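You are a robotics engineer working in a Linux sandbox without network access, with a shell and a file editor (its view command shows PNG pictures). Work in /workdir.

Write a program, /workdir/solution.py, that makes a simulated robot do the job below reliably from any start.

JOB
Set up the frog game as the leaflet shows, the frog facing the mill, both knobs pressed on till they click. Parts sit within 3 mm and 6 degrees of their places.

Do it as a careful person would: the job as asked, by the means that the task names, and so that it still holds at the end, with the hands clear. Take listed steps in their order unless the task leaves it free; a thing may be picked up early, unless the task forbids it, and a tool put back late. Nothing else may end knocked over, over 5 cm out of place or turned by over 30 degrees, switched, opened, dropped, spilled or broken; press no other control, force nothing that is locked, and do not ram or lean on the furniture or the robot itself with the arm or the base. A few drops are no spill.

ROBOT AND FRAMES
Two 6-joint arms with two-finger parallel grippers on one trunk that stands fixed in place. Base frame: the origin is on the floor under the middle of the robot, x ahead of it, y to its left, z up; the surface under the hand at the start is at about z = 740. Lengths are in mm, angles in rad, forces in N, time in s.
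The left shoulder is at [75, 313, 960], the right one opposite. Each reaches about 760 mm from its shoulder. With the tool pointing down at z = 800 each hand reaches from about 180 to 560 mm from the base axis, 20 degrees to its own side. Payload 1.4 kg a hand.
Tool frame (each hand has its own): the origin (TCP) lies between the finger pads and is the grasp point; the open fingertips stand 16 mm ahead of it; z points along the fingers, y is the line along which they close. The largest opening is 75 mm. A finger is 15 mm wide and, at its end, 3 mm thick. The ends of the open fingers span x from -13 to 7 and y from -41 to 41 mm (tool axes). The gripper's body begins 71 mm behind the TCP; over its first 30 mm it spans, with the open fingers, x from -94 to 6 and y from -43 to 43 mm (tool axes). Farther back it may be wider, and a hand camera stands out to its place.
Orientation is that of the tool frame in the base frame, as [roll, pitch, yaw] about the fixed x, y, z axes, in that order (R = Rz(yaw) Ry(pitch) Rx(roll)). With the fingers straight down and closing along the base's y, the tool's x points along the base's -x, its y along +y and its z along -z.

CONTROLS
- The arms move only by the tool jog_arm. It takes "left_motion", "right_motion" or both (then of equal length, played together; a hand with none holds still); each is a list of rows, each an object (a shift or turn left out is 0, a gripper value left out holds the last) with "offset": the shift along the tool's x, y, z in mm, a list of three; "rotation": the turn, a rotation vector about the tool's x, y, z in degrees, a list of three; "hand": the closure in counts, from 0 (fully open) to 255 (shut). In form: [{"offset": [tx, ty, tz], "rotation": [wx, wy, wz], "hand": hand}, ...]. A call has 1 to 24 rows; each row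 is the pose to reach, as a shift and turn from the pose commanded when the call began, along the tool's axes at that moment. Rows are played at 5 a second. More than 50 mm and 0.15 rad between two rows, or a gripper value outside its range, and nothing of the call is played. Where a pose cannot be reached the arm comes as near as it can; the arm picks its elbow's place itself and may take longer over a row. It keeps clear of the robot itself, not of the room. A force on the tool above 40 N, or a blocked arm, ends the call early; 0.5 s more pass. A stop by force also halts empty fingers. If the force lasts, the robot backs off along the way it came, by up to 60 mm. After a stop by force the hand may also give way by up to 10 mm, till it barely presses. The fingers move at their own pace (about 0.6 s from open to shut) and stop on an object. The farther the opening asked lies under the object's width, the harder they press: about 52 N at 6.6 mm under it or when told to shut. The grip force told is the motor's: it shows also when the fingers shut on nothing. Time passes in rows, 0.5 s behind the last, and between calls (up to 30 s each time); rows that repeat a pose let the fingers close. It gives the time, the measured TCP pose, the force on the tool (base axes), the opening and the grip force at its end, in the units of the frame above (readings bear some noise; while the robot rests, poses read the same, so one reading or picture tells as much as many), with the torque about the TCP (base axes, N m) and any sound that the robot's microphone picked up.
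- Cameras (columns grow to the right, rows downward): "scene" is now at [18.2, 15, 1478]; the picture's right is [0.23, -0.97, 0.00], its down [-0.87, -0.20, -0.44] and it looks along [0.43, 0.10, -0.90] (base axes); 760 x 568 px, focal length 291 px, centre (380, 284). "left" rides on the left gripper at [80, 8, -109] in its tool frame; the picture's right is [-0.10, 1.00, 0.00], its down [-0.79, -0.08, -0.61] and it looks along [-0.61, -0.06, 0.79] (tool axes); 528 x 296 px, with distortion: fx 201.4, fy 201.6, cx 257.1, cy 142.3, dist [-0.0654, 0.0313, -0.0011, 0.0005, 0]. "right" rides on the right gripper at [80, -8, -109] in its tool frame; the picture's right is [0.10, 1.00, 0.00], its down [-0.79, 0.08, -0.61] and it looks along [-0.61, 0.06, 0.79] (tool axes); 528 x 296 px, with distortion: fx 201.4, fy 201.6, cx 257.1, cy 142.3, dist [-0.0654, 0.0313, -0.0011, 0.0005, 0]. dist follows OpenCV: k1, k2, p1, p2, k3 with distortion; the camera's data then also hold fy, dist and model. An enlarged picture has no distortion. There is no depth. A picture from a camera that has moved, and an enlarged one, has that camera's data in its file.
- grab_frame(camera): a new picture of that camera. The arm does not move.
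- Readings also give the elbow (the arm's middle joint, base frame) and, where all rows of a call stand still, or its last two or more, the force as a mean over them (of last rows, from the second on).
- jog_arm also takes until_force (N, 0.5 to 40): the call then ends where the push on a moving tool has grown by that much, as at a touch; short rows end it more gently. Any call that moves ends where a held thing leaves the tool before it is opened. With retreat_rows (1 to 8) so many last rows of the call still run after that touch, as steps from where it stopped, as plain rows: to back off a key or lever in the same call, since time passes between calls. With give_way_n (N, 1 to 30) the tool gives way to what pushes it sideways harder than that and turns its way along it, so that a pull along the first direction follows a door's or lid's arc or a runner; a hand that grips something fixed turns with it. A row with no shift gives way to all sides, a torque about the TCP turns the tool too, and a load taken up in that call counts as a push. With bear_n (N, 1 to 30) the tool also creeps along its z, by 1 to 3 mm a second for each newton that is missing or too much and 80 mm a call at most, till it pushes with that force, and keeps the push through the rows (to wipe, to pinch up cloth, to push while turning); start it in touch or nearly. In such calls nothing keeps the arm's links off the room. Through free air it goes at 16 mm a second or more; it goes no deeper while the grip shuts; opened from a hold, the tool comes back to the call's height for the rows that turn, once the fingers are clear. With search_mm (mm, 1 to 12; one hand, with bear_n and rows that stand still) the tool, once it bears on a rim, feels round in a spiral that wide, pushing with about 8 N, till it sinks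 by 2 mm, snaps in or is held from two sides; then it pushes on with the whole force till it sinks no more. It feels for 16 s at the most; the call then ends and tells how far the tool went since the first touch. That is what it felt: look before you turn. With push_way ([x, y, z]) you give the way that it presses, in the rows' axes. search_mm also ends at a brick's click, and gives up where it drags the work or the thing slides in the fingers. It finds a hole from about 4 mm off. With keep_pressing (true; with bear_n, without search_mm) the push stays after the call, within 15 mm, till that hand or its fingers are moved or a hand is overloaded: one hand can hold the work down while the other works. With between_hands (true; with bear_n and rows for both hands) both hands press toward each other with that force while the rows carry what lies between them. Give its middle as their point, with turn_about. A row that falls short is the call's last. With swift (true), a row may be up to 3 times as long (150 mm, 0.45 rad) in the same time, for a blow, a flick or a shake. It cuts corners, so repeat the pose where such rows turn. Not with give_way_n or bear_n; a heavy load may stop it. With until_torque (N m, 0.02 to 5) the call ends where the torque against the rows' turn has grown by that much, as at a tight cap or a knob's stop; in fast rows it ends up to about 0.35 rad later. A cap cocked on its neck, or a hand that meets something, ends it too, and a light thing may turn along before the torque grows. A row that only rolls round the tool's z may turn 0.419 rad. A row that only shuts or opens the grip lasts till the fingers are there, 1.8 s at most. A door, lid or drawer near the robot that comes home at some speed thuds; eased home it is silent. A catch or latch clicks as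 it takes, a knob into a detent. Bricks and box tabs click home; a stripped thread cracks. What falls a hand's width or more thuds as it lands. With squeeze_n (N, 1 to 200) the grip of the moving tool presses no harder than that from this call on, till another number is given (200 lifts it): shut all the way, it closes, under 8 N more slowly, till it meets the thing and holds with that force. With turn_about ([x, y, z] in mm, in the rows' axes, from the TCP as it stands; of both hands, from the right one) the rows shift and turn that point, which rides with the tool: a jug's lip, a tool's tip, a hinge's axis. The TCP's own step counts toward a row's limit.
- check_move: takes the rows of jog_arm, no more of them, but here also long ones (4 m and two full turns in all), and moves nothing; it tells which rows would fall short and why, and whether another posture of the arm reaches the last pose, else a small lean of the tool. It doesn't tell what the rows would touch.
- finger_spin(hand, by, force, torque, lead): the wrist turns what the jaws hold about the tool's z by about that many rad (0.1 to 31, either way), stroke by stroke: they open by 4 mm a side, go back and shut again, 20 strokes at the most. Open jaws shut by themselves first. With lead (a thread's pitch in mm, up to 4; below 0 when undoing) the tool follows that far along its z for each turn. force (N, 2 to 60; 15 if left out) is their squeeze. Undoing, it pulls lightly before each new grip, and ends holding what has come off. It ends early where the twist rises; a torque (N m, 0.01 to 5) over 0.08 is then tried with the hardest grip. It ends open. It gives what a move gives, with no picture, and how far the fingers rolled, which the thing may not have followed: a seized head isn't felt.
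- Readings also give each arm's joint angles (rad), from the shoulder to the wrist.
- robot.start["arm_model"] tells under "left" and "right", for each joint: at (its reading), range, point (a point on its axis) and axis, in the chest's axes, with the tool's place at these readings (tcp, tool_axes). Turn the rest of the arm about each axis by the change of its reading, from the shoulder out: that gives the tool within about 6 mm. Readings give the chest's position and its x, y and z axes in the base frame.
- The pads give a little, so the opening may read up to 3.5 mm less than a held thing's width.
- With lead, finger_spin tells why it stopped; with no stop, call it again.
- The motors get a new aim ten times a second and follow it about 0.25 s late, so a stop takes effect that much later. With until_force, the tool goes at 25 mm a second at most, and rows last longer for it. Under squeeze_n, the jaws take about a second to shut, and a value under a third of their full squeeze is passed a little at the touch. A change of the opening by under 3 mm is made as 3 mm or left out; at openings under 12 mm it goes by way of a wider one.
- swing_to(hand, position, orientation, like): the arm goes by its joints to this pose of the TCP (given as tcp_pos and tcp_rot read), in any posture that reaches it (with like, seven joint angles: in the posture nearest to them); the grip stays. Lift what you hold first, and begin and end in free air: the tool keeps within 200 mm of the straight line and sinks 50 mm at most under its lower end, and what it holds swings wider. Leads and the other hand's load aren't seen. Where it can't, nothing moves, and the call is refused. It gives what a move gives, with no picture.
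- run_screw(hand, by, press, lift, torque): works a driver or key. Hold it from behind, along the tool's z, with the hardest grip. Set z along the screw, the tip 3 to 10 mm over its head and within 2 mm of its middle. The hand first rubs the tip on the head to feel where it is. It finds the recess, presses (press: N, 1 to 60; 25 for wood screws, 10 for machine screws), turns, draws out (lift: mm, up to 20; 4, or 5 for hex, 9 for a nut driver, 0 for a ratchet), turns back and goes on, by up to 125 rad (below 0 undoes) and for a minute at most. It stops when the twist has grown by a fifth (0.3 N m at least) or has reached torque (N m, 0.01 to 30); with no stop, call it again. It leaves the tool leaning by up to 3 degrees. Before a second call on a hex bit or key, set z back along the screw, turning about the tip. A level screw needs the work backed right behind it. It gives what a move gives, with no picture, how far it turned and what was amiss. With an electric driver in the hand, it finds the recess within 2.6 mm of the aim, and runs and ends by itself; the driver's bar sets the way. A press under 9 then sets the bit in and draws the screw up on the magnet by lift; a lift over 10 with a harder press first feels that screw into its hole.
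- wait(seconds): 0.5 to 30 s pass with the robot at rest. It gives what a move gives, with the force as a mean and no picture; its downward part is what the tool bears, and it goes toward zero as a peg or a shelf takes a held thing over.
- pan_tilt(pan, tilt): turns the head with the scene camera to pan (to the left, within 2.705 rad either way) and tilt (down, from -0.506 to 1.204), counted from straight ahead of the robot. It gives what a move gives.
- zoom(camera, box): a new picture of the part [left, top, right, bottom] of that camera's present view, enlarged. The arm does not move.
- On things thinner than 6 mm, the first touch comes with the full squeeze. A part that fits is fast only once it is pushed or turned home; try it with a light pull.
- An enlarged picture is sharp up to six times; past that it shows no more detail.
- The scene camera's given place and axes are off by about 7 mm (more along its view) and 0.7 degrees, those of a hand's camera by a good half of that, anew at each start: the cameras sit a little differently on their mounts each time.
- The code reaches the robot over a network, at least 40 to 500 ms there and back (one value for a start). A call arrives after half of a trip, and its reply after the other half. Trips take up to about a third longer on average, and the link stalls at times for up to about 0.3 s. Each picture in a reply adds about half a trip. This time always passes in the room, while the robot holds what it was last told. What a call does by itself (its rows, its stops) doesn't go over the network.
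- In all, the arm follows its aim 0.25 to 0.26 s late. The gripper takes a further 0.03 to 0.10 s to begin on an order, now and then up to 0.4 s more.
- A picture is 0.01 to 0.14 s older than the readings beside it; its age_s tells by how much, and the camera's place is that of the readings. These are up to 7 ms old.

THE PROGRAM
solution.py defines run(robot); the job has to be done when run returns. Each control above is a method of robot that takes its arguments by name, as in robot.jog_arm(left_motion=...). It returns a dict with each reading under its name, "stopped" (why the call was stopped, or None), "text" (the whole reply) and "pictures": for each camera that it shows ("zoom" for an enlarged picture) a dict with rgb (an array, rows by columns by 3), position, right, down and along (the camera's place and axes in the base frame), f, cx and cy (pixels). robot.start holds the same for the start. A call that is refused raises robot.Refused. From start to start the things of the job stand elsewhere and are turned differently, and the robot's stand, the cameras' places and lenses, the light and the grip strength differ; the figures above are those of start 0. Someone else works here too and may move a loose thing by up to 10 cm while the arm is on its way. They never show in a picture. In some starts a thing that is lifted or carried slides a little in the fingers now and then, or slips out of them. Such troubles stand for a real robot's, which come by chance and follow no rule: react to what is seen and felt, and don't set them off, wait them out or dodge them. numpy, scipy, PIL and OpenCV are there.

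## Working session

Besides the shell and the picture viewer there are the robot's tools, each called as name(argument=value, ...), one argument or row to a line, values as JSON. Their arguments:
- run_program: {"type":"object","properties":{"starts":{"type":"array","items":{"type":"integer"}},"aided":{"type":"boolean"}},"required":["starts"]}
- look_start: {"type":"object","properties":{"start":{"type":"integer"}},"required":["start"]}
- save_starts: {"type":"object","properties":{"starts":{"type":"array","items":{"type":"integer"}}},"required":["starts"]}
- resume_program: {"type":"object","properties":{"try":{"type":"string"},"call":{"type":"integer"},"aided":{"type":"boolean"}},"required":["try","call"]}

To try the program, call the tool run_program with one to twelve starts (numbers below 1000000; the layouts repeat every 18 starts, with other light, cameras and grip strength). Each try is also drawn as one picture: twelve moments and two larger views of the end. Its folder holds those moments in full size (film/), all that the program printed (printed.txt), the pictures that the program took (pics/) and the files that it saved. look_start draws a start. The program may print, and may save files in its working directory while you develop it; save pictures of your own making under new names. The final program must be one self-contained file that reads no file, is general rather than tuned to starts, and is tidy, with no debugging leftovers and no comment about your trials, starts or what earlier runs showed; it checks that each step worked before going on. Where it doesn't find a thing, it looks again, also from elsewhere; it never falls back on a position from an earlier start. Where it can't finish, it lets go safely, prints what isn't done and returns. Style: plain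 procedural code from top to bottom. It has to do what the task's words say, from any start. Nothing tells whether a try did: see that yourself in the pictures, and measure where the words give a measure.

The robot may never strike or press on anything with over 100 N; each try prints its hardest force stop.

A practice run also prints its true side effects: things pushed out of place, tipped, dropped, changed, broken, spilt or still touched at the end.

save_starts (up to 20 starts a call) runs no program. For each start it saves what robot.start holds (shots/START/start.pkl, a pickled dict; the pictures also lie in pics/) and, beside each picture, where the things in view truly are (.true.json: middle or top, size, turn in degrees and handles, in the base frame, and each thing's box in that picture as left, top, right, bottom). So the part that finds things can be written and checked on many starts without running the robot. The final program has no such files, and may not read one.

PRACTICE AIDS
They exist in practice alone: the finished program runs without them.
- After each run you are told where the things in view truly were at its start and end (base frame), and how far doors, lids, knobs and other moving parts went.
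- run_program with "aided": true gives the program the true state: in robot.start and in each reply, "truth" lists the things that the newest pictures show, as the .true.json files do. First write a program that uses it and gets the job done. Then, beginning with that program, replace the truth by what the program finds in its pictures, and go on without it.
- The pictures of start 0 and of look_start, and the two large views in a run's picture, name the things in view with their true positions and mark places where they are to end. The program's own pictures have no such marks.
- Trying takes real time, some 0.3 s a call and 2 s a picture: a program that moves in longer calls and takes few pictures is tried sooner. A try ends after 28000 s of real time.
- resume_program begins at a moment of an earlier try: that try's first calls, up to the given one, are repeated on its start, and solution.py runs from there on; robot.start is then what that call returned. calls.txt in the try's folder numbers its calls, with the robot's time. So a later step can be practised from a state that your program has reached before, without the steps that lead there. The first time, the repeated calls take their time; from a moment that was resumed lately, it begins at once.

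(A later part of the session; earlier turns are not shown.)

```bash
cd /workdir; cat src/f_see.py
```

```text
# ---------------------------------------------------------------- seeing

AREA = box((180, 830), (-670, 670), (TABLE, TABLE + 60))
SHARPEST_ZOOM = 6.0
PARTS = []


def bodies_of(part, frame=None):
    return [(shape, part["pose"] if frame is None else frame) for shape in part["kind"]["shapes"]]


def corners_of(part):
    return apply(part["pose"], part["kind"]["hull"]["corners"])


def known_parts(but=None):
    return [part for part in PARTS if part is not but and part["pose"] is not None]


def furniture():
    return [(shape, WORLD[name]) for name, shape in (("board", BOARD), ("rack", RACK)) if name in WORLD]


def arm_bodies(hand, joints, opening):
    tool = tool_at(hand, joints)
    return fingers_at(tool, opening) + [(HAND_BODY, tool), (HAND_CAMERAS[hand], tool)] + links_at(hand, joints + ARMS[hand]["errors"][:6])


def is_landmark(part):
    return part["place"] is not None and part["name"] in ("mill", "tall post", "short post")


def landmarks():
    """The board and those parts on it whose edges help to tell where a camera is."""
    return [(BOARD, WORLD["board"])] + [body for part in PARTS if is_landmark(part) for body in bodies_of(part)]


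def in_the_way(view, but=None):
    """All known bodies that may hide a part from this view; without a part, those that may hide the landmarks."""
    bodies = [body for part in known_parts(but) if but is not None or not is_landmark(part) for body in bodies_of(part)]
    bodies += furniture()[1 if but is None else 0:]
    bodies += [body for hand, arm in ARMS.items() for body in arm_bodies(hand, arm["joints"], arm["opening"])]
    return [body for body in bodies if body[0] is not HAND_CAMERAS.get(view["camera"])]


def enlarged(camera, whole, points, margin):
    """An enlarged view of the points and a margin (mm) around them, or of all that the camera sees; whole is its plain view."""
    size = whole["size"]
    middle, half = size / 2, size / 2
    if points is not None:
        pixels, depths = project(whole, points)
        middle = (pixels.max(axis=0) + pixels.min(axis=0)) / 2
        needed = np.ptp(pixels, axis=0) / 2 + margin * whole["f"] / max(depths.mean(), 50)
        half = size * np.clip((needed / size).max(), 0.5 / SHARPEST_ZOOM, 0.5)
        middle = np.clip(middle, half, size - half)
    reply = WORLD["robot"].zoom(camera=camera, box=[int(round(edge)) for edge in np.r_[middle - half, middle + half]])
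    return dict(view_of(reply["pictures"]["zoom"], WORLD["gains"][camera]), camera=camera)


def scene_view(points, margin=20):
    view = enlarged("scene", WORLD["overview"], AREA if points is None else points, margin)
    view["pose"] = WORLD["scene error"] @ view["pose"]
    return view


def camera_at(hand, joints, errors, torques):
    """The tool's pose as its camera would have it, if that sat on its mount as told."""
    return erring_tool(hand, joints, errors, torques) @ motion(errors[16:], LENS)


def hand_camera(hand):
    arm = ARMS[hand]
    return camera_at(hand, arm["joints"], arm["errors"], gravity_torques(hand, arm["joints"])) @ arm["mount"]["pose"]


def hand_view(hand, points=None, margin=18):
    arm = ARMS[hand]
    view = enlarged(hand, dict(arm["mount"], pose=hand_camera(hand)), points, margin)
    note_joints(hand, view["pose"] @ inverse(arm["mount"]["pose"]))
    view["pose"] = hand_camera(hand)
    return view


def watchers_views(points):
    return [hand_view(hand, points) for hand, arm in ARMS.items() if arm["watching"]]


def grey_gains(view):
    """The gains that make the table look grey in this view."""
    spots = box(np.linspace(200, 720, 27), np.linspace(-640, 640, 65), [TABLE])
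    colours = sample(view["rgb"], project(view, spots[in_picture(view, spots)])[0])
    if len(colours) < 50:
        return np.ones(3)
    grey = np.median(colours, axis=0)
    return grey.mean() / grey


def set_errors(hand, errors):
    ARMS[hand].update({"errors": errors, "from foot": inverse(motion(errors[10:16], shoulder(hand)))})


def sight_board(hand):
    """Learns the arm's errors from its camera's view of the board; returns whether the board was made out."""
    arm, view = ARMS[hand], hand_view(hand)
    joints, errors = arm["joints"], arm["errors"]
    torques = gravity_torques(hand, joints)
    expected = camera_at(hand, joints, errors, torques)
    rates = np.column_stack([twist_between(expected, camera_at(hand, joints, errors + step, torques)) * 100
                             for step in np.diag(ERROR_SIZE / 100)])
    unexplained = spread_of(0.5, 0.12) ** 2
    doubt = rates @ (arm["doubt"] / np.outer(ERROR_SIZE, ERROR_SIZE)) @ rates.T + unexplained
    spread = np.linalg.cholesky(doubt) * (1.3 if len(arm["sightings"]) < 2 else 2.5)
    twist, scatter, share, _ = fit(view, landmarks(), in_the_way(view), spread, expected[:3, 3])
    shift = motion(twist, expected[:3, 3])
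    keep_picture("sight", view, [(s, shift @ f) for s, f in landmarks()], in_the_way(view))
    log("sight", hand, share, twist_between(expected, inverse(shift) @ expected) * [1, 1, 1, 57, 57, 57], np.sqrt(np.diag(scatter)[:3]))
    if share < 0.5:
        return False
    arm["sightings"].append((joints, torques, inverse(shift) @ expected, scatter, rates))
    # The newest sighting counts most, so that the errors are right where the arm now is.
    weights = [np.linalg.inv(seen[3] + unexplained * (0.1 if seen is arm["sightings"][-1] else 1)) for seen in arm["sightings"]]
    knowledge = np.eye(len(errors)) + sum(seen[4].T @ weight @ seen[4] for seen, weight in zip(arm["sightings"], weights))
    for _ in range(3):
        pull = sum(seen[4].T @ weight @ twist_between(camera_at(hand, seen[0], errors, seen[1]), seen[2])
                   for seen, weight in zip(arm["sightings"], weights))
        errors = errors + ERROR_SIZE * np.linalg.solve(knowledge, pull - (errors - ERROR_MEAN) / ERROR_SIZE)
    arm["doubt"] = np.linalg.inv(knowledge) * np.outer(ERROR_SIZE, ERROR_SIZE)
    set_errors(hand, errors)
    return True


def evidence(view, colour, but=None):
    """Per pixel, how much it speaks for a yet unknown thing of this colour."""
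    value = likeness(view, colour) - 0.4
    bodies = in_the_way(view, but or {})
    value = np.where(silhouette(view, bodies) > 0, np.maximum(value, -0.04), value)
    alike = silhouette(view, [body for body in bodies if body[0]["colour"] == colour or (colour == "brown" and body[0] is RACK)])
    if colour == "brown":
        top = {"pieces": [BOARD["corners"][BOARD["corners"][:, 2] == 0]]}
        alike |= silhouette(view, [(BOARD, WORLD["board"])]) - silhouette(view, [(top, WORLD["board"])]) == 1
        alike |= silhouette(view, [(BOARD["holes"], WORLD["board"])])
    if "leaflet" in WORLD:
        alike |= silhouette(view, [({"pieces": [WORLD["leaflet"]["corners"] * (1, 1, 0)]}, pose(TABLE * Z))])
    return np.where(cv2.dilate(alike, np.ones((3, 3), np.uint8)) > 0, -0.04, value).astype(np.float32)


def level_under(point):
    if "board" in WORLD and (np.abs(apply(inverse(WORLD["board"]), point)[:2]) < BOARD_HALF).all():
        return WORLD["board"][2, 3]
    return TABLE


def guesses(view, value, shape, stances):
    """Where the shape, in one of its stances on a level, covers most of the evidence: (score, pose), the best first."""
    spots = on_level(view, np.dstack(np.meshgrid(*map(np.arange, view["size"]))), AREA[:, 2].mean())
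    value = np.where(((spots > AREA.min(axis=0) - 20) & (spots < AREA.max(axis=0) + 20)).all(axis=2), value, np.minimum(value, 0))
    _, _, blobs, middles = cv2.connectedComponentsWithStats(cv2.dilate((value > 0.1).astype(np.uint8), np.ones((3, 3), np.uint8)))
    found = []
    for index in [k for k in np.argsort(-blobs[:, 4]) if k and blobs[k, 4] > 40][:7]:
        for stance in stances:
            height = apply(stance, shape["middle"])[2]
            spot = on_level(view, middles[index], TABLE + height)
            spot = on_level(view, middles[index], level_under(spot) + height)
            frame = shifted(stance, spot - apply(stance, shape["middle"]))
            pixels = project(view, apply(frame, shape["corners"]))[0]
            corner, size = np.floor(pixels.min(axis=0)), np.ceil(np.ptp(pixels, axis=0)).astype(int) + 2
            window = np.maximum(blobs[index, 2:4], size) + size // 2 + 4
            start = np.round(blobs[index, :2] + (blobs[index, 2:4] - window) / 2)
            patch = cv2.getRectSubPix(value, tuple(int(n) for n in window), tuple(start + (window - 1) / 2))
            scores = cv2.matchTemplate(patch, silhouette(view, [(shape, frame)], corner, size).astype(np.float32), cv2.TM_CCORR)
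            _, score, _, best = cv2.minMaxLoc(scores)
            frame = shifted(frame, on_level(view, middles[index] + start + best - corner, spot[2]) - spot)
            if frame[0, 3] < AREA[:, 0].max() - 20:
                found.append((score, frame))
    return sorted(found, key=lambda guess: -guess[0])


def stances_of(kind, rests):
    stances = []
    for rest in rests:
        for angle in np.radians(np.arange(-180, 180, 15)):
            stance = pose(rotation=rot_z(angle)) @ rest
            if all(np.abs(stance @ twin - other).max() > 0.01 for other in stances for twin in kind["twins"]):
                stances.append(stance)
    return stances


def cover(view, part, frame):
    """The share of the part's visible skin that shows its colour, and the share that is visible."""
    shape, eye = part["kind"]["shapes"][0], view["pose"][:3, 3]
    points, normals = apply(frame, shape["skin"][:, :3]), shape["skin"][:, 3:] @ frame[:3, :3].T
    points = points[(np.sum(normals * unit(eye - points), axis=1) > 0.35) & ~hidden(points, eye, bodies_of(part, frame))]
    seen = points[in_picture(view, points) & ~hidden(points, eye, in_the_way(view, part), shrink=-1.5)]
    if len(seen) < 5:
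        return 0.0, 0.0
    like = cv2.dilate(likeness(view, shape["colour"]), np.ones((3, 3), np.uint8))
    return float(np.mean(sample(like, project(view, seen)[0]) > 0.3)), len(seen) / len(points)


def fit_in_turn(part, frame, views, spread, pivot):
    """Lets each view in turn add what it shows of the part's pose; a view says little about distance and tilt."""
    doubt, shares, counts = spread @ spread.T, [], []
    vague = 0.005 + 0.5 / part["kind"]["hull"]["radius"]
    for view in views:
        ray, aside = pivot - view["pose"][:3, 3], 0.5 * (len(views) > 1)
        error = spread_of((aside, aside, vague * np.linalg.norm(ray)), (50 * vague, 50 * vague, 0.4 * aside), rotation_onto(Z, ray))
        both = doubt + error @ error.T
        twist, scatter, share, count = fit(view, bodies_of(part, frame), in_the_way(view, part), np.linalg.cholesky(both), pivot)
        coloured, visible = cover(view, part, motion(twist, pivot) @ frame)
        shares.append(share * (min(1.0, coloured / 0.6) if visible else 0.7))
        counts.append(min(count, 150) + 1e-6)
        gain = doubt @ np.linalg.inv(both) * (shares[-1] > 0.3)
        twist, doubt = gain @ twist, doubt - gain @ (both - scatter) @ gain.T
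        frame, pivot = motion(twist, pivot) @ frame, pivot + twist[:3]
    DEV["shares"] = {view["camera"][0]: (round(s, 2), int(c)) for view, s, c in zip(views, shares, counts)}
    return frame, np.average(shares, weights=counts)


def fit_part(part, frame, views, spreads, pivot=None):
    """The part's pose in the views and how well it fits there, from 0 to 1; it may be off this frame by ever wider spreads."""
    given = pivot
    pivot = apply(frame, part["kind"]["hull"]["middle"]) if pivot is None else pivot
    best = (frame, -1.0)
    for wider, spread in enumerate(spreads):
        for order in (1, -1)[:len(views)]:
            if best[1] < 0.85 - 0.08 * wider:
                seen, share = fit_in_turn(part, frame, views[::order], spread, pivot)
                if share - 0.04 * wider > best[1]: kept = (wider, DEV["shares"])
                best = max(best, (seen, share - 0.04 * wider), key=lambda result: result[1])
    record(part, frame, views, spreads, given, best, kept)
    return best


def missing_parts():
    return [part for part in PARTS if part["pose"] is None]


def open_places():
    return [(name, place) for name, kind in KINDS.items() for place in kind["places"] if not any(part["place"] is place for part in PARTS)]


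def find_parts(view, manners=("upright", "lying")):
    """Looks in a wide view for the parts whose places are unknown, and checks each find in an enlarged one."""
    for manner in manners:
        for colour in ("green", "red", "blue", "yellow", "brown"):
            dismissed = np.zeros(view["size"][::-1], bool)
            for _ in range(8):
                lost = {part["name"]: part for part in missing_parts() if part["kind"]["colour"] == colour}
                if not lost:
                    break
                value, found = np.where(dismissed, np.float32(-0.04), evidence(view, colour)), []
                for part in lost.values():
                    kind = part["kind"]
                    rests = {"upright": [shifted(kind["rests"][0], SLOT_FLOOR * Z * ("panel" in part["name"]))], "lying": kind["rests"],
                             "leaning": [shifted(rest, 12 * Z) for rest in kind["rests"]]}[manner]
                    found += [guess + (part,) for guess in guesses(view, value, kind["shapes"][0], stances_of(kind, rests))]
                found = sorted([guess for guess in found if guess[0] > 8], key=lambda guess: -guess[0])
                if not found:
                    break
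                if not confirm(view["camera"], found, manner):
                    dismissed |= silhouette(view, bodies_of(found[0][2], found[0][1])) > 0
            if "rack" not in WORLD and colour == "green":
                place_rack()


def confirm(camera, found, manner):
    """Fits the best few guesses at the best one's spot to an enlarged view, and notes the one that fits."""
    best_score, best_frame, best_part = found[0]
    spot, corners = (apply(best_frame, best_part["kind"]["hull"][key]) for key in ("middle", "corners"))
    view = scene_view(corners, 30) if camera == "scene" else hand_view(camera, corners, 30)
    rise, tilt, most = {"upright": (0.5, 0.4, 4), "lying": (0.7, 3, 8), "leaning": (9, 18, 12)}[manner]
    tried, fits = [], []
    for score, frame, part in found:
        kind = part["kind"]
        near = np.linalg.norm(apply(frame, kind["hull"]["middle"]) - spot) < 35
        new = all(other is not part or np.linalg.norm(turn_vector(inverse(before) @ frame @ twin)) > 0.35
                  for other, before in tried for twin in kind["twins"])
        if near and new and score > 0.6 * best_score and len(tried) < most:
            tried.append((part, frame))
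            frame, share = fit_part(part, frame, [view], [spread_of((shift, shift, rise), (tilt, tilt, 9)) for shift in (3.5, 9)])
            fits.append((share + 0.25 * score / best_score, share, frame, part))
    _, share, frame, part = max(fits, key=lambda result: result[0])
    log("confirm", camera, manner, part["name"], best_score, frame[:3, 3], np.degrees(heading(frame)), [(f[3]["name"][:5], round(f[1], 2)) for f in fits], truth_of(part, frame))
    if share > 0.55:
        part.update(pose=frame, unsure=manner == "leaning")
        if part["name"] == "back panel":
            face_writing(part, view)
    return share > 0.55


def face_writing(part, view):
    """Turns the back panel's pose so that the side with the white writing is its -x side."""
    near_side = np.sign(apply(inverse(part["pose"]), view["pose"][:3, 3])[0])
    points = apply(part["pose"], box([3 * near_side], np.arange(-110, 110, 2), np.arange(40, 76, 2)))
    points = points[~hidden(points, view["pose"][:3, 3], in_the_way(view, part))]
    palest = sample(view["rgb"], project(view, points)[0]).min(axis=1)
    written = np.mean(palest > 1.5 * np.median(palest) + 0.05)
    log("writing", written, near_side)
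    if (written > 0.03) == (near_side > 0):
        part["pose"] = part["pose"] @ pose(rotation=rot_z(np.pi))


def place_rack():
    panels = [part["pose"] for part in known_parts() if "panel" in part["name"]]
    if len(panels) == 3:
        middle = np.mean([frame[:3, 3] for frame in panels], axis=0)
        WORLD["rack"] = pose((middle[0], middle[1], TABLE), rot_z(heading(panels[-1])))


def find_board(view):
    """Fits the board, free in all directions, to enlarged views; returns its pose as the scene camera has it."""
    stances = [pose(BOARD_HEIGHT * Z, rot_z(angle)) for angle in np.radians(np.arange(-30, 31, 6))]
    value = (likeness(view, "pale") - 0.4).astype(np.float32)
    for _, frame in guesses(view, value, BOARD, stances)[:25:4]:
        close = scene_view(apply(frame, BOARD["corners"]), 30)
        for spread in (spread_of((8, 8, 7), (0.7, 0.7, 3)), spread_of((2, 2, 6), 0.6)):
            twist, _, share, _ = fit(close, [(BOARD, frame)], in_the_way(close), spread, frame[:3, 3])
            frame = motion(twist, frame[:3, 3]) @ frame
        log("board", frame[:3, 3], np.degrees(turn_vector(frame)), share)
        if share > 0.6:
            return frame
    raise Setback("the board was not found")


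def find_leaflet():
    """Notes the room that the leaflet may take up: all above the large white patch behind the board."""
    view = WORLD["overview"]
    spots = box(WORLD["board"][0, 3] + np.arange(155, 355, 4), np.arange(-520, 520, 4), [TABLE]).reshape(50, -1, 3)
    level = sample(view["rgb"], project(view, spots)[0]).min(axis=2)
    white = (level > 1.17 * np.median(level)).astype(np.uint8)
    _, labels, blobs, _ = cv2.connectedComponentsWithStats(cv2.morphologyEx(white, cv2.MORPH_CLOSE, np.ones((3, 3), np.uint8)))
    if len(blobs) > 1 and blobs[1:, 4].max() > 500:
        outline = spots[labels == 1 + blobs[1:, 4].argmax()][:, :2]
        WORLD["leaflet"] = solid([prism(outline[ConvexHull(outline).vertices], 2, (TABLE, TABLE + 330))], 60)
        log("leaflet", WORLD["leaflet"]["corners"].min(0), WORLD["leaflet"]["corners"].max(0))


def move_board(frame):
    for part in PARTS:
        if part["place"] is not None:
            part["pose"] = frame @ inverse(WORLD["board"]) @ part["pose"]
    WORLD["board"] = frame


def follow_board(spread=1.5):
    """Notes where the board now lies."""
    frame = WORLD["board"]
    view = scene_view(apply(frame, BOARD["corners"]), 20 + 2 * spread)
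    twist, _, share, _ = fit(view, [(BOARD, frame)], in_the_way(view) + landmarks()[1:],
                             spread_of((spread, spread, 0.02), (0.005, 0.005, spread / 3)), frame[:3, 3])
    log("follow board", frame[:3, 3] + twist[:3], np.degrees(heading(frame) + twist[5]), share)
    if share > 0.6:
        move_board(pose(frame[:3, 3] + twist[:3] * (1, 1, 0), rot_z(heading(frame) + twist[5])))
    elif spread < 50:
        follow_board(3.5 * spread)
    else:
        raise Setback("the board was lost from sight")


def look_over():
    """Brings all poses up to date; a part that is not where it was is looked for anew."""
    follow_board()
    view = scene_view(None)
    for part in known_parts():
        coloured, visible = cover(view, part, part["pose"])
        if visible > 0.3 and coloured < (0.7 if part["place"] is None else 0.4) and not look_closer(part):
            log("lost", part["name"], coloured, visible)
            part.update(pose=None, place=None)
    for part in missing_parts():
        for name, place in open_places():
            if name == part["name"] and part["pose"] is None and cover(view, part, WORLD["board"] @ place)[0] > 0.5:
                part["pose"] = WORLD["board"] @ place
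                if not look_closer(part) or part["place"] is None:
                    part["pose"] = None
    find_parts(view)


def sits_at(part, frame, place):
    misses = [twist_between(WORLD["board"] @ place @ twin, frame) for twin in part["kind"]["twins"]]
    return any(np.linalg.norm(miss[:3]) < 3 and (np.linalg.norm(miss[3:]) < 0.09 or part["name"] == "wheel") for miss in misses)


def look_closer(part):
    """Measures a resting part's pose in enlarged views, and notes whether it sits in a place; returns whether it is still there."""
    views = watchers_views(corners_of(part)) + [scene_view(corners_of(part), 25)]
    sizes = ((2.5, 0.4, 0.4), (8, 0.4, 0.4)) if len(views) == 1 else ((2, 1.5, 1.5), (5, 6, 7))
    spin = 20 if part["name"] == "wheel" and part["place"] is not None else 0
    frame, share = fit_part(part, part["pose"], views, [spread_of((shift, shift, rise), (tilt, tilt + spin, max(3, tilt)))
                                                        for shift, rise, tilt in sizes])
    if share < 0.45:
        return cover(views[-1], part, part["pose"])[1] < 0.4
    free = [place for place in part["kind"]["places"] if not any(other["place"] is place for other in PARTS if other is not part)]
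    place = next((place for place in free if sits_at(part, frame, place)), None)
    if part["name"] == "knob":
        place = part["place"] if np.linalg.norm(frame[:3, 3] - part["pose"][:3, 3]) < 8 else None
    part.update(pose=frame if place is None else WORLD["board"] @ place, place=place, unsure=False)
    return True
```

```bash
cd /workdir; cat src/h_board.py src/y_dev.py
```

```text
# ---------------------------------------------------------------- getting ready, and sliding the board

WORK_X = 375.0  # with the board's middle here, the arms reach its back posts
# Poses from which the left hand's camera looks at the board to learn the arm's errors: (x, y, z) from the board, yaw, lean.
LOOKS = [((-200, 175, 150), -2.0, 0.4), ((-140, 255, 170), -1.9, -0.4), ((-270, 45, 100), -1.5, -0.2), ((-200, 45, 110), 0.5, -0.3),
         ((-120, 95, 100), 0.4, 0.9), ((30, 35, 110), -0.3, 0.7), ((50, 245, 170), -1.0, 0.8)]


def get_ready(robot):
    pictures = robot.start["pictures"]
    WORLD.update({"robot": robot, "scene error": np.eye(4), "gains": {name: grey_gains(view_of(pictures[name])) for name in pictures}})
    take_readings(robot.start)
    for hand, arm in ARMS.items():
        view = view_of(pictures[hand])
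        arm["mount"] = {"pose": inverse(arm["read"]) @ view["pose"], "f": 0.97 * view["f"], "centre": view["centre"], "size": view["size"]}
        set_errors(hand, ERROR_MEAN)
        hold_still(hand)
    for hand in SIDES:
        park(hand)
    robot.pan_tilt(pan=0.0, tilt=1.03)
    WORLD["overview"] = dict(view_of(robot.grab_frame(camera="scene")["pictures"]["scene"]), camera="scene")
    PARTS[:] = [{"name": name, "kind": kind, "pose": None, "place": None, "unsure": False, "chosen": False, "tried": []}
                for name, kind in KINDS.items() for _ in kind["places"]]


def survey():
    """Finds the board, which also puts the scene camera's pose right, and the parts."""
    seen = find_board(scene_view(None))
    WORLD["board"] = WORLD["home"] = pose((seen[0, 3], seen[1, 3], TABLE + BOARD_HEIGHT), rot_z(heading(seen)))
    WORLD["scene error"] = WORLD["board"] @ inverse(seen)
    WORLD["overview"]["pose"] = WORLD["scene error"] @ WORLD["overview"]["pose"]
    find_leaflet()
    find_parts(scene_view(None))


def learn_arm(hand):
    side = SIDES[hand]
    for offset, yaw, lean in LOOKS:
        tool = upright_tool(WORLD["board"][:3, 3] + np.multiply(offset, (1, side, 1)), side * yaw, lean)
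        if reach(hand, tool)[1] > 5:
            travel(hand, tool, WIDEST)
            sight_board(hand)
    if len(ARMS[hand]["sightings"]) < 4:
        raise Setback("the %s hand's camera did not make out the board" % hand)


def slide_board(goal, grips):
    """Slides the board to the goal in strokes; grips holds the tools' poses in the board's frame.

    The wrists are soft, so each arm is told the force it has to bring, which grows while the board lags.
    The board sticks when it is nudged, so all strokes are long ones.
    """
    way = unit(goal[:3, 3] - WORLD["board"][:3, 3])
    forces = dict.fromkeys(SIDES, 3.0)
    for _ in range(12):
        before = WORLD["board"]
        twist = twist_between(before, goal)
        left = twist[:3] @ way
        if left < 5:
            break
        boards = [motion(twist * share, before[:3, 3]) @ before for share in np.linspace(0, 1 / np.ceil(left / 50), 4)]
        aims = {hand: paced(hand, [pushing(hand, board @ grips[hand], forces[hand] * way) for board in boards], 6) for hand in SIDES}
        count = max(map(len, aims.values()))
        play({hand: [rows[(k + 1) * len(rows) // count - 1 if k else 0] for k in range(count)] for hand, rows in aims.items()})
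        gone = np.mean([(tool_at(hand) - before @ grips[hand])[:3, 3] @ way for hand in SIDES])
        move_board(shifted(before, gone * way))
        follow_board(3)
        for hand in SIDES:
            place = (WORLD["board"] @ grips[hand])[:3, 3]
            log("slide", hand, forces[hand], ARMS[hand]["force"], twist_between(WORLD["board"] @ grips[hand], tool_at(hand)) * [1, 1, 1, 57, 57, 57])
            miss = place - tool_at(hand)[:3, 3]
            if np.linalg.norm(miss) > 20:
                raise Setback("the %s hand slipped off the board" % hand)
            if abs(miss[2]) > 4:
                ARMS[hand]["sag"] = ARMS[hand]["sag"] + np.linalg.solve(joint_rates(hand, ARMS[hand]["joints"]), np.r_[miss * Z, ORIGIN])
            forces[hand] += np.clip(0.2 * ((boards[-1] @ grips[hand])[:3, 3] - place) @ way, -3, 3)
    play({hand: paced(hand, [pushing(hand, WORLD["board"] @ grips[hand])], 6) for hand in SIDES})


def reach_for_board(grips, opening, back):
    """Brings both hands down to their grips on the board, this much short of them."""
    for hand in SIDES:
        travel(hand, shifted(WORLD["board"] @ grips[hand], back + 55 * Z), opening)
        sight_board(hand)
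    follow_board()
    for hand in SIDES:
        tool = shifted(WORLD["board"] @ grips[hand], back)
        move(hand, [shifted(tool, 28 * Z)])
        settle(hand, shifted(tool, 28 * Z))
        move(hand, [shifted(tool, 16 * Z)], 8)
        settle(hand, shifted(tool, 16 * Z))
        move(hand, [tool], 6)


def leave_board(back):
    tools = {hand: shifted(tool_at(hand), back) for hand in SIDES}
    play({hand: paced(hand, straight(hand, [tool, shifted(tool, 60 * Z)]), 10) for hand, tool in tools.items()})
    for hand in SIDES:
        park(hand)


def pull_board():
    """Draws the board toward the robot by the front walls of its two front post sockets."""
    grips = {hand: upright_tool((3.7 - BOARD_HALF[0], side * (POST_Y + 4), 0), -side * np.pi / 2, 0.3) @ pose((-2, 0, -6.5))
             for hand, side in SIDES.items()}
    reach_for_board(grips, 22, 0 * X)
    for hand in SIDES:
        set_fingers(hand, 0)
        log("pinch", ARMS[hand]["opening"])
    try:
        if not all(3 < arm["opening"] < 11 for arm in ARMS.values()):
            raise Setback("the fingers missed the board's wall")
        slide_board(shifted(WORLD["home"], (WORK_X - WORLD["home"][0, 3]) * X), grips)
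    finally:
        for hand in SIDES:
            set_fingers(hand, 22)
        leave_board(0 * X)


def board_is_home():
    return np.linalg.norm((WORLD["board"] - WORLD["home"])[:3, 3]) < 20


def push_board():
    """Pushes the board back to where it lay, with shut fingers on its front face."""
    grips = {hand: pose((-BOARD_HALF[0] - 2.5, side * 135, -22), rot_y(-0.22)) @ upright_tool((0, 0, 0), -side * np.pi / 2, 0.15)
             @ pose((-2, 0, -16)) for hand, side in SIDES.items()}
    reach_for_board(grips, 0, -7 * X)
    try:
        slide_board(WORLD["home"], grips)
    finally:
        leave_board(-10 * X)

import os, pickle, re, time, traceback
DEV = {"file": None, "t0": time.time(), "calls": 0, "truth": [], "pictures": 0, "time": 0, "records": None}


def log(*items):
    def show(item):
        if isinstance(item, np.ndarray):
            return np.array2string(item, precision=1, suppress_small=True, max_line_width=250)
        if isinstance(item, (list, tuple)):
            return "(" + " ".join(map(show, item)) + ")"
        return "%.2f" % item if isinstance(item, (float, np.floating)) else str(item)
    print("%d" % DEV["calls"], *map(show, items), file=DEV["file"], flush=True)


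def keep_picture(name, view, bodies, others):
    if DEV["file"] is None:
        return
    im = np.ascontiguousarray((np.clip(view["rgb"], 0, 1) ** 0.8 * 255).astype(np.uint8)[..., ::-1])
    for k in range(len(bodies)):
        points = seen_edges(view, bodies, k, others, 500)[0]
        for u in project(view, points)[0]:
            cv2.circle(im, (int(u[0] * 16), int(u[1] * 16)), 8, (255, 255, 0), -1, cv2.LINE_AA, 4)
    cv2.imwrite("fit_%03d_%s_%s.jpg" % (view.get("call", DEV["calls"]), view["camera"], name.replace(" ", "")), im, [cv2.IMWRITE_JPEG_QUALITY, 85])


def truth_of(part, frame):
    names = {"frog": "cast frog", "mill": "mill frame", "wheel": "paddle wheel", "knob": "post knob"}
    middle = apply(frame, part["kind"]["hull"]["middle"])
    things = [t for t in DEV["truth"] if t["name"] == names.get(part["name"], part["name"])]
    boards = [t for t in DEV["truth"] if t["name"] == "game board"]
    if not things:
        return ""
    thing = min(things, key=lambda t: np.linalg.norm(middle - t["centre"]))
    offset = WORLD["board"][:3, 3] - 17 * Z - boards[0]["centre"] if boards else DEV.get("offset", 0)
    DEV["offset"] = offset
    return middle - offset - thing["centre"]


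def index_of(part):
    return next((k for k, other in enumerate(PARTS) if other is part), None)


def snapshot(full=False):
    state = {"calls": DEV["calls"], "world": {k: v for k, v in WORLD.items() if k != "robot" and (full or k != "leaflet")},
             "arms": {hand: dict(arm, part=index_of(arm["part"]), sightings=arm["sightings"] if full else [], doubt=arm["doubt"] if full else None)
                      for hand, arm in ARMS.items()},
             "parts": [{k: v for k, v in part.items() if k != "kind"} for part in PARTS]}
    state["world"]["overview"] = dict(WORLD["overview"], rgb=None, maps={})
    return state


def load_state(state):
    DEV["calls"] = state["calls"]
    WORLD.update(state["world"])
    PARTS[:] = [dict(part, kind=KINDS[part["name"]]) for part in state["parts"]]
    ARMS.update({hand: dict(arm, part=None if arm["part"] is None else PARTS[arm["part"]]) for hand, arm in state["arms"].items()})
    for part in PARTS:
        if part["place"] is not None:
            part["place"] = next(p for p in part["kind"]["places"] if np.allclose(p, part["place"]))


def record(part, frame, views, spreads, given, best, kept):
    if DEV["file"] is None or DEV.get("quiet"):
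        return
    who = traceback.extract_stack()[-3].name
    if who != "confirm":
        log("fit", who, part["name"], best[1], kept[0], [(c, *v) for c, v in kept[1].items()],
            twist_between(frame, best[0]) * [1, 1, 1, 57, 57, 57], truth_of(part, best[0]))
        for view in views:
            keep_picture(part["name"], view, bodies_of(part, best[0]), in_the_way(view, part))
    pickle.dump({"who": who, "state": snapshot(), "part": index_of(part), "frame": frame, "spreads": spreads, "pivot": given, "best": best,
                 "truth": truth_of(part, best[0]), "views": [dict(view, rgb=None, maps={}) for view in views]}, DEV["records"])
    DEV["records"].flush()


plain_enlarged = enlarged


def enlarged(*arguments):
    return dict(plain_enlarged(*arguments), call=DEV["calls"])


class Counted:
    def __init__(self, robot):
        self.robot, self.Refused, self.start = robot, robot.Refused, robot.start

    def __getattr__(self, name):
        def call(**arguments):
            DEV["calls"] += 1
            reply = getattr(self.robot, name)(**arguments)
            DEV["truth"] = reply.get("truth") or DEV["truth"]
            DEV["time"] = reply.get("time", DEV["time"])
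            if name != "zoom":
                odd = [line for line in reply["text"].split("\n") if line.strip() and not re.match(r"(time|left_|right_|chest|head|truth|heard|taken|\w+ joints allow)", line)]
                key = re.sub(r"[-\d.]+", "", " ".join(odd))
                DEV[key] = DEV.get(key, 0) + 1
                if odd and DEV[key] < 12:
                    log("TEXT", " | ".join(odd)[:300])
            return reply
        return call


def checkpoint():
    pickle.dump(snapshot(True), open("state_%d.pkl" % DEV["calls"], "wb"))
    log("CHECKPOINT", DEV["time"], time.time() - DEV["t0"], time.process_time())


def restore(robot):
    if robot.start.get("time", 0) < 1 and "left_tcp_pos" in robot.start:
        return False
    load_state(pickle.load(open(open("/workdir/dev/resume.txt").read().strip(), "rb")))
    WORLD["robot"] = robot
    return True


def run(robot):
    DEV["file"], DEV["records"] = open("log.txt", "w"), open("records.pkl", "wb")
    robot = Counted(robot)
    try:
        if restore(robot):
            set_up_game()
        else:
            main(robot)
        log("END", [name for name, _ in open_places()], DEV["time"])
    except Exception:
        log(traceback.format_exc()[-700:])
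        print("CRASH")
```

```bash
cd /workdir; cat src/c_vis.py; cat dev/rp.py dev/sum.py dev/lg.sh dev/st.sh dev/ed.py dev/lib.py dev/build.sh
```

```text
# ---------------------------------------------------------------- pictures and fitting

def view_of(picture, gains=1.0):
    axes = np.column_stack([picture["right"], picture["down"], picture["along"]])
    left, _, right = np.linalg.svd(axes)
    rgb = cv2.GaussianBlur(np.asarray(picture["rgb"], np.float32) * np.float32(gains / 255), (0, 0), 0.7)
    return {"rgb": rgb, "pose": pose(picture["position"], left @ right), "f": picture["f"],
            "centre": np.array([picture["cx"], picture["cy"]]) - 0.5, "size": np.array(rgb.shape[1::-1]), "maps": {}}


def project(view, points):
    local = (np.asarray(points, float) - view["pose"][:3, 3]) @ view["pose"][:3, :3]
    depth = np.maximum(local[..., 2:], 1.0)
    return view["centre"] + view["f"] * local[..., :2] / depth, local[..., 2]


def in_picture(view, points, margin=3):
    pixels, depth = project(view, points)
    return (depth > 15) & (pixels > margin).all(axis=-1) & (pixels < view["size"] - 1 - margin).all(axis=-1)


def on_level(view, pixels, height):
    """Where the rays through these pixels meet a level plane."""
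    flat = (np.asarray(pixels, float) - view["centre"]) / view["f"]
    rays = np.concatenate([flat, np.ones(flat.shape[:-1] + (1,))], axis=-1) @ view["pose"][:3, :3].T
    eye = view["pose"][:3, 3]
    return eye + rays * (height - eye[2]) / np.minimum(rays[..., 2:], -1e-3)


def sample(image, pixels):
    grid = np.asarray(pixels, np.float32).reshape(-1, pixels.shape[-2], 2)
    values = cv2.remap(image, grid, None, cv2.INTER_LINEAR, borderMode=cv2.BORDER_REPLICATE)
    return values.reshape(pixels.shape[:-1] + image.shape[2:])


def ramp(value, low, high):
    return np.clip((value - low) / (high - low), 0, 1)


def likeness(view, colour):
    """How much each pixel looks like a colour, from 0 to 1."""
    if colour not in view["maps"]:
        r, g, b = np.moveaxis(view["rgb"], 2, 0)
        top = np.maximum(np.maximum(r, g), b) + 0.04
        if colour == "red":
            value = ramp((r - np.maximum(g, b)) / top, 0.25, 0.5) * ramp(np.abs(g - b) / top, 0.24, 0.14)
        elif colour == "green":
            value = ramp((g - np.maximum(r, b)) / top, 0.06, 0.2)
        elif colour == "blue":
            value = ramp((b - r) / top, 0.25, 0.5) * ramp((b - g) / top, 0.08, 0.2)
        elif colour == "yellow":
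            value = ramp((g - b) / top, 0.33, 0.52) * ramp(g / (r + 0.02), 0.62, 0.74) * ramp((r - g) / top, -0.1, -0.02)
        elif colour == "brown":
            value = ramp((r - b) / top, 0.25, 0.45) * ramp((r - g) / top, 0.1, 0.2) * ramp((g - b) / top, 0.03, 0.12)
        elif colour == "pale":
            value = ramp((r - b) / top, 0.03, 0.13) * ramp(r, 0.3, 0.75)
        else:
            value = ramp(top, 0.42, 0.16)
        view["maps"][colour] = value.astype(np.float32)
    return view["maps"][colour]


def silhouette(view, bodies, corner=(0, 0), size=None):
    """The pixels that the bodies cover, in a window of the picture or in all of it."""
    mask = np.zeros((view["size"] if size is None else size)[::-1], np.uint8)
    for shape, frame in bodies:
        for piece in shape["pieces"]:
            pixels, depth = project(view, apply(frame, piece))
            if (depth > 15).sum() > 2:
                outline = np.clip(pixels[depth > 15] - corner, -5000, 5000)
                cv2.fillConvexPoly(mask, cv2.convexHull((outline * 16).astype(np.int32)), 1, shift=4)
    return mask


def seen_edges(view, bodies, index, others, most=400):
    """One body's visible edge samples: points, outward normals in the picture, and whether each is on the outline."""
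    shape, frame = bodies[index]
    edges, eye = shape["edges"], view["pose"][:3, 3]
    sight = unit(apply(inverse(frame), eye) - edges[:, :3])
    one, two = np.sum(edges[:, 6:9] * sight, axis=1), np.sum(edges[:, 9:] * sight, axis=1)
    sharp = np.sum(edges[:, 6:9] * edges[:, 9:], axis=1) < (-1 if shape["smooth"] else 0.75)
    outline = one * two < 0
    if shape is BOARD:
        keep, outline = one > 0.05, np.ones(len(edges), bool)
    else:
        keep = outline | (sharp & (np.minimum(one, two) > 0.08))
    points = apply(frame, edges[:, :3])
    keep = np.flatnonzero(keep & in_picture(view, points))
    keep = keep[::1 + len(keep) // (2 * most)]
    points, edges, outline = points[keep], edges[keep], outline[keep]
    pixels, depth = project(view, points)
    along = project(view, points + 0.1 * edges[:, 3:6] @ frame[:3, :3].T)[0] - pixels
    normals = unit(along[:, ::-1] * [1, -1])
    outward = edges[:, 9:] if shape is BOARD else edges[:, 6:9] + edges[:, 9:]
    normals *= np.sign(np.sum(normals * (project(view, points + 0.1 * outward @ frame[:3, :3].T)[0] - pixels), axis=1))[:, None]
    keep = np.linalg.norm(along, axis=1) * depth / view["f"] > 0.025
    keep &= ~hidden(points, eye, others, shrink=-0.7)
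    keep &= ~hidden(points, eye, bodies)
    if shape is not BOARD:
        beyond = points + (normals @ view["pose"][:3, :2].T) * 0.8
        outline &= ~hidden(beyond + unit(beyond - eye) * 300, eye, [(shape, frame)])
    keep = np.flatnonzero(keep)
    keep = keep[np.linspace(0, len(keep) - 1, min(most, len(keep))).astype(int)]
    return points[keep], normals[keep], outline[keep]


def pixel_rates(view, points, pivot):
    """How the points' pixels change with a twist about the pivot: (points, 2, 6)."""
    axes = view["pose"][:3, :3]
    local = (points - view["pose"][:3, 3]) @ axes
    shift = view["f"] / local[:, 2, None, None] * (axes.T[None, :2] - local[:, :2, None] / local[:, 2, None, None] * axes[:, 2])
    return np.concatenate([shift, np.cross((points - pivot)[:, None], shift)], axis=2)


def slope_maps(view, colour, blur):
    """Per pixel at this blur: the slope of the colour's likeness, and how edges run (twice their normal's angle)."""
    key = (colour, blur)
    if key not in view["maps"]:
        if "runs" not in view["maps"]:
            level = view["rgb"].mean(axis=2) + 0.12
            dx, dy = (cv2.Sobel(view["rgb"], -1, *order, scale=1 / 8) / level[..., None] for order in ((1, 0), (0, 1)))
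            runs = np.dstack([np.sum(dx * dx - dy * dy, axis=2), np.sum(2 * dx * dy, axis=2)])
            view["maps"]["runs"] = runs / (np.linalg.norm(runs, axis=2, keepdims=True) + 0.006)
        soft = cv2.GaussianBlur(likeness(view, colour), (0, 0), blur)
        slope = np.dstack([cv2.Sobel(soft, -1, *order, scale=-2.5 * blur / 8) for order in ((1, 0), (0, 1))])
        view["maps"][key] = np.dstack([slope, cv2.GaussianBlur(view["maps"]["runs"], (0, 0), blur) * (0.3 + 0.12 * blur)])
    return view["maps"][key]


def rough_fit(view, bodies, others, spread, pivot):
    """Annealed random search for the twist that lays the bodies' edges on the picture's edges."""
    dice = np.random.default_rng(1)
    terms = []
    for index, (shape, _) in enumerate(bodies):
        points, normals, outline = seen_edges(view, bodies, index, others, 160)
        if len(points) > 3:
            doubled = np.c_[normals[:, 0] ** 2 - normals[:, 1] ** 2, 2 * normals[:, 0] * normals[:, 1]]
            terms.append((shape["colour"], points, np.c_[normals * outline[:, None], doubled].astype(np.float32)))
    if not terms:
        return np.zeros(6)
    rates = (pixel_rates(view, np.vstack([term[1] for term in terms]), pivot) @ spread).reshape(-1, 6)
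    leverage = rates.T @ rates / len(rates)
    trials = dice.normal(size=(1500, 6)) * dice.uniform(0.2, 1.3, (1500, 1))
    for blur in [blur for blur in (12.0, 8.0, 5.0, 3.0, 2.0) if blur < np.sqrt(2 * np.trace(leverage)) / 2.2] + [1.3]:
        for step in (1.0, 0.45):
            twists = trials @ spread.T
            rotations = Rotation.from_rotvec(twists[:, 3:]).as_matrix()
            score = 0
            for colour, points, directions in terms:
                moved = (points - pivot) @ rotations.transpose(0, 2, 1) + (pivot + twists[:, None, :3])
                score = score + np.einsum("tpk,pk->t", sample(slope_maps(view, colour, blur), project(view, moved)[0]), directions)
            best = trials[np.argsort(0.004 * np.sum(trials ** 2, axis=1) - 2 * score / len(rates))[:25]]
            # New trials scatter widely in the directions that hardly move the pixels.
            scatter = np.linalg.cholesky(np.linalg.inv(leverage / (0.5 * step * blur) ** 2 + 4 * np.eye(6)))
            trials = np.vstack([best, np.repeat(best, 16, axis=0) + dice.normal(size=(400, 6)) @ scatter.T])
    return spread @ best[0]


def edge_offsets(view, shape, pixels, normals, outline, reach):
    """Along each normal, the three strongest edges: their offsets in pixels and their strengths."""
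    steps = np.arange(-reach - 1, reach + 1.01, 0.5)
    line = pixels[:, None] + steps[:, None] * normals[:, None]
    along = (normals[:, ::-1] * [1, -1])[:, None]
    colours = sum(sample(view["rgb"], line + k * along) for k in (-1.5, 0, 1.5)) / 3
    change = colours[:, 2:] - colours[:, :-2]
    size = np.linalg.norm(change, axis=2)
    contrast = size / (colours[:, 1:-1].mean(axis=2) + 0.12)
    strength = contrast ** 2 / (contrast ** 2 + 0.06 ** 2)
    like = likeness(view, shape["colour"])
    fall = sample(like, line - 2 * normals[:, None]) - sample(like, line + 2 * normals[:, None])
    strength *= np.where(outline[:, None], np.clip(0.45 + 1.2 * fall[:, 1:-1], 0.05, 1), 0.7)
    before, here, after = size[:, :-2], size[:, 1:-1], size[:, 2:]
    strength = strength[:, 1:-1] * ((here > before) & (here >= after))
    offsets = steps[2:-2] + 0.25 * np.clip((before - after) / np.minimum(before + after - 2 * here, -1e-9), -1, 1)
    order = np.argsort(-strength, axis=1)[:, :3]
    return np.take_along_axis(offsets, order, 1), np.take_along_axis(strength, order, 1)


def fit(view, bodies, others, spread, pivot):
    """Moves the bodies together till their edges, where the others do not hide them, lie on those of the view.

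    spread (6 x 6) turns unit noise into the twists about the pivot that are to be expected.
    Returns the twist, its covariance, the share of edge samples that found their edge, and how many were in sight.
    """
    twist = rough_fit(view, bodies, others, spread, pivot)
    prior = np.linalg.inv(spread @ spread.T)
    for reach, widths in ((5, (2.5, 1.8, 1.3)), (3, (1.2, 0.9, 0.7)), (3, (0.7, 0.6, 0.6))):
        moved = [(shape, motion(twist, pivot) @ frame) for shape, frame in bodies]
        rates, offsets, strengths, weights = [], [], [], []
        for index, (shape, _) in enumerate(moved):
            points, normals, outline = seen_edges(view, moved, index, others)
            if len(points):
                found = edge_offsets(view, shape, project(view, points)[0], normals, outline, reach)
                rates.append(np.einsum("pk,pkj->pj", normals, pixel_rates(view, points, pivot + twist[:3])))
                offsets.append(found[0])
                strengths.append(found[1])
                weights.append(np.full(len(points), min(1.0, 60 / len(points))))
        if sum(map(len, rates)) < 12:
            return np.zeros(6), spread @ spread.T, 0.0, 0
        rates, offsets, strengths, weights = map(np.concatenate, (rates, offsets, strengths, weights))
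        change = np.zeros(6)
        for width in np.repeat(widths, 2):
            misses = offsets - (rates @ change)[:, None]
            belief = strengths * np.exp(-0.5 * (misses / width) ** 2)
            belief /= belief.sum(axis=1, keepdims=True) + 0.12
            weight = weights / min(width, 1.0) ** 2
            knowledge = prior + rates.T @ (rates * (weight * belief.sum(axis=1))[:, None])
            change = np.linalg.solve(knowledge, rates.T @ (weight * np.sum(belief * offsets, axis=1)) - prior @ twist)
        twist = np.r_[twist[:3] + change[:3], turn_vector(turn(change[3:]) @ turn(twist[3:]))]
    misses = offsets - (rates @ change)[:, None]
    share = np.mean(np.max(np.minimum(2.5 * strengths, 1) * np.exp(-0.5 * (misses / 0.9) ** 2), axis=1))
    return twist, np.linalg.inv(knowledge), share, len(rates)


def spread_of(shift, degrees, frame=None):
    """Expected shifts and turns along a frame's axes (those of the base if there is none)."""
    axes = np.eye(3) if frame is None else frame[:3, :3]
    return np.kron(np.eye(2), axes) * np.r_[np.ones(3) * shift, np.ones(3) * np.radians(degrees)]

# offline replay of recorded fits:  exec this, then  for r in records(run): redo(r)
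exec(open('/workdir/dev/lib.py').read())
import functools
@functools.lru_cache(None)
def zooms(run):
    calls=[l.split() for l in open('/workdir/runs/%s/calls.txt'%run)]
    z=[int(c[0]) for c in calls if c[0].isdigit() and c[-1]=='zoom']
    pics=sorted(glob.glob('/workdir/runs/%s/pics/*_zoom.png'%run),key=lambda p:int(p.split('/')[-1].split('_')[0]))
    z=z[len(z)-len(pics):]
    return dict(zip(z,pics))
def records(run,who=None,name=None,lo=0,hi=1e9):
    f=open('/workdir/runs/%s/records.pkl'%run,'rb')
    while True:
        try: r=pickle.load(f)
        except EOFError: return
        r['run']=run; r['name']=r['state']['parts'][r['part']]['name']; r['call']=r['state']['calls']
        if (who is None or r['who'] in who) and (name is None or r['name'] in name) and lo<=r['call']<=hi: yield r
def load_view(run,v):
    w=view_of(load_pic(zooms(run)[v['call']]),WORLD['gains'][v['camera']])
    return dict(v,rgb=w['rgb'],maps={})
def setup(r):
    WORLD.clear(); load_state(r['state'])
    return PARTS[r['part']],[load_view(r['run'],v) for v in r['views']]
def err(r,frame):
    if isinstance(r['truth'],str): return np.full(3,np.nan)
    m=KINDS[r['name']]['hull']['middle']
    return r['truth']+apply(frame,m)-apply(r['best'][0],m)
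def redo(r):
    part,views=setup(r)
    frame,share=fit_part(part,r['frame'],views,r['spreads'],r['pivot'])
    return frame,share,part,views
# sum.py RUNNO : per start, calls per step and the setbacks
import sys,glob,re
for d in sorted(glob.glob('/workdir/runs/%s_start*'%sys.argv[1]),key=lambda d:int(d.split('start')[1])):
    out=[];cur=None
    for l in open(d+'/log.txt'):
        w=l.split()
        if len(w)<2 or not w[0].isdigit():
            if 'Error' in l: out.append('!!'+l.strip()[:80])
            continue
        if w[1]=='STEP': cur=[''.join(x[0] for x in w[2:4] if x.isalpha() and x!='at').upper() if w[3] in('post','panel') else w[2][:2],int(w[0]),'']
        elif w[1]=='PLAN' and 'False' in w and cur: cur[2]+='~'
        elif w[1]=='DONE' and w[-2]=='False' and cur and '~' not in cur[2]: cur[2]+='?'
        elif w[1]=='lost': out.append('[lost %s@%s]'%(w[2],w[0]))
        elif w[1]=='SETBACK':
            t=' '.join(w[2:]); t='DROP' if 'held thing left' in t else 'moved' if 'no longer' in t else re.sub(r'the |; the comm.*','',t)[:48]
            if cur: cur[2]+='[%s@%s]'%(t,w[0])
            else: out.append('[%s@%s]'%(t,w[0]))
        elif w[1]=='CHECKPOINT' and cur: out.append('%s%d%s'%(cur[0],int(w[0])-cur[1],cur[2])); cur=None
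        elif w[1]=='END': out.append('END '+' '.join(w[2:]))
    print(d.split('start')[1]+':',*out)
# lg.sh RUN [grep -v pattern] : compact log
grep -v -E "${2:-confirm|settled|sight|follow|slide|CHECK|corners|closer}" /workdir/runs/$1/log.txt | sed 's/  */ /g; s/\[ /[/g; s/ \]/]/g; s/\. / /g; s/-0\([] ]\)/0\1/g' | cut -c1-${3:-150}
# st.sh RUN : one line per step
grep -E "STEP|SETBACK|DONE|HEARD|PLAN|miss|REFUSED|lost|END|Error" /workdir/runs/$1/log.txt | sed 's/  */ /g; s/the arm stopped: stopped in//; s/; the commanded.*//' | awk '/PLAN/{sub(/\[.*/,""); $1="";$2=""} /STEP/{sub(/ at \[.*\]/,""); $2=""} {printf "%s; ", $0} /DONE|SETBACK/{print ""}' | sed 's/  */ /g'
def sub(path, old, new, count=1):
    path='/workdir/src/'+path
    s=open(path).read()
    assert s.count(old)>=1, (path, old)
    open(path,'w').write(s.replace(old,new) if count==0 else s.replace(old,new,count))
def swap(path, name, text):
    """replace the function called name by text"""
    import re
    path='/workdir/src/'+path
    s=open(path).read()
    a=s.index('def %s('%name)
    m=re.search(r'\n\n\n(?=\S)|\n\n(?=# ---)',s[a:])
    b=a+m.start() if m else len(s.rstrip('\n'))
    open(path,'w').write(s[:a]+text.strip('\n')+s[b:])
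import glob,sys,pickle,json,time
import numpy as np
np.set_printoptions(precision=2,suppress=True,linewidth=200)
for _f in sorted(glob.glob('/workdir/src/[a-y]_*.py')): exec(compile(open(_f).read(),_f,'exec'))
def pic_of(r): return list(r['pictures'].values())[0]
def load_pic(path):
    j=json.load(open(path[:-4]+'.json')); j={k:(np.array(v) if isinstance(v,list) else v) for k,v in j.items()}
    j['rgb']=cv2.imread(path)[...,::-1]; return j
def undist(p):
    if 'dist' not in p: return p
    K=np.array([[p['f'],0,p['cx']-.5],[0,p['fy'],p['cy']-.5],[0,0,1]]); K2=K.copy(); K2[1,1]=p['f']
    q=dict(p); q['rgb']=cv2.undistort(np.ascontiguousarray(p['rgb']),K,np.array(p['dist']),None,K2); return q
def draw(view,bodies,others=[],scale=2,crop=None,raw=None):
    im=(np.clip(view['rgb'],0,1)**0.8*255).astype(np.uint8)[...,::-1]
    im=cv2.resize(im,None,fx=scale,fy=scale,interpolation=cv2.INTER_CUBIC); allp=[]
    for k in range(len(bodies)):
        P,n,o=seen_edges(view,bodies,k,others,1500)
        if not len(P): continue
        U=(project(view,P)[0]+.5)*scale-.5; allp.append(U)
        for u,oo in zip(U,o): cv2.circle(im,(int(u[0]*16),int(u[1]*16)),12,(255,255,0) if oo else (255,0,255),-1,cv2.LINE_AA,4)
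    if crop and allp:
        U=np.vstack(allp); c=(U.min(0)+U.max(0))/2
        im=cv2.getRectSubPix(im,crop,(float(int(c[0])),float(int(c[1]))))
    return im
def sheet(ims,cols,path='/workdir/dev/m.png',w=None):
    if w: ims=[cv2.resize(i,(w,int(i.shape[0]*w/i.shape[1])),interpolation=cv2.INTER_AREA) for i in ims]
    H=max(i.shape[0] for i in ims);W=max(i.shape[1] for i in ims)
    out=np.zeros((H*((len(ims)+cols-1)//cols),W*cols,3),np.uint8)
    for k,i in enumerate(ims): out[k//cols*H:k//cols*H+i.shape[0],k%cols*W:k%cols*W+i.shape[1]]=i
    cv2.imwrite(path,out)
def tcp_of(r,h): return pose(r[h+'_tcp_pos'],Rotation.from_euler('xyz',r[h+'_tcp_rot']).as_matrix())
def scatter(x,y,c=None,size=(240,170),xl=None,yl=None,title=''):
    im=np.full((size[1],size[0],3),255,np.uint8); xl=xl or max(np.abs(x).max(),1e-9); yl=yl or max(np.abs(y).max(),1e-9)
    cv2.line(im,(size[0]//2,0),(size[0]//2,size[1]),(200,200,200)); cv2.line(im,(0,size[1]//2),(size[0],size[1]//2),(200,200,200)); cv2.rectangle(im,(0,0),(size[0]-1,size[1]-1),(0,0,0))
    for k,(a,b) in enumerate(zip(x,y)): cv2.circle(im,(int(size[0]/2*(1+.95*a/xl)),int(size[1]/2*(1-.95*b/yl))),2,[(200,0,0),(0,0,220),(0,160,0)][0 if c is None else int(c[k])],-1)
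    cv2.putText(im,'%s x%.3g y%.3g'%(title,xl,yl),(3,12),0,.4,(0,0,0)); return im
cd /workdir; cat src/[a-z]_*.py > solution.py; python -c "import ast;ast.parse(open('solution.py').read())"; wc -l solution.py
```

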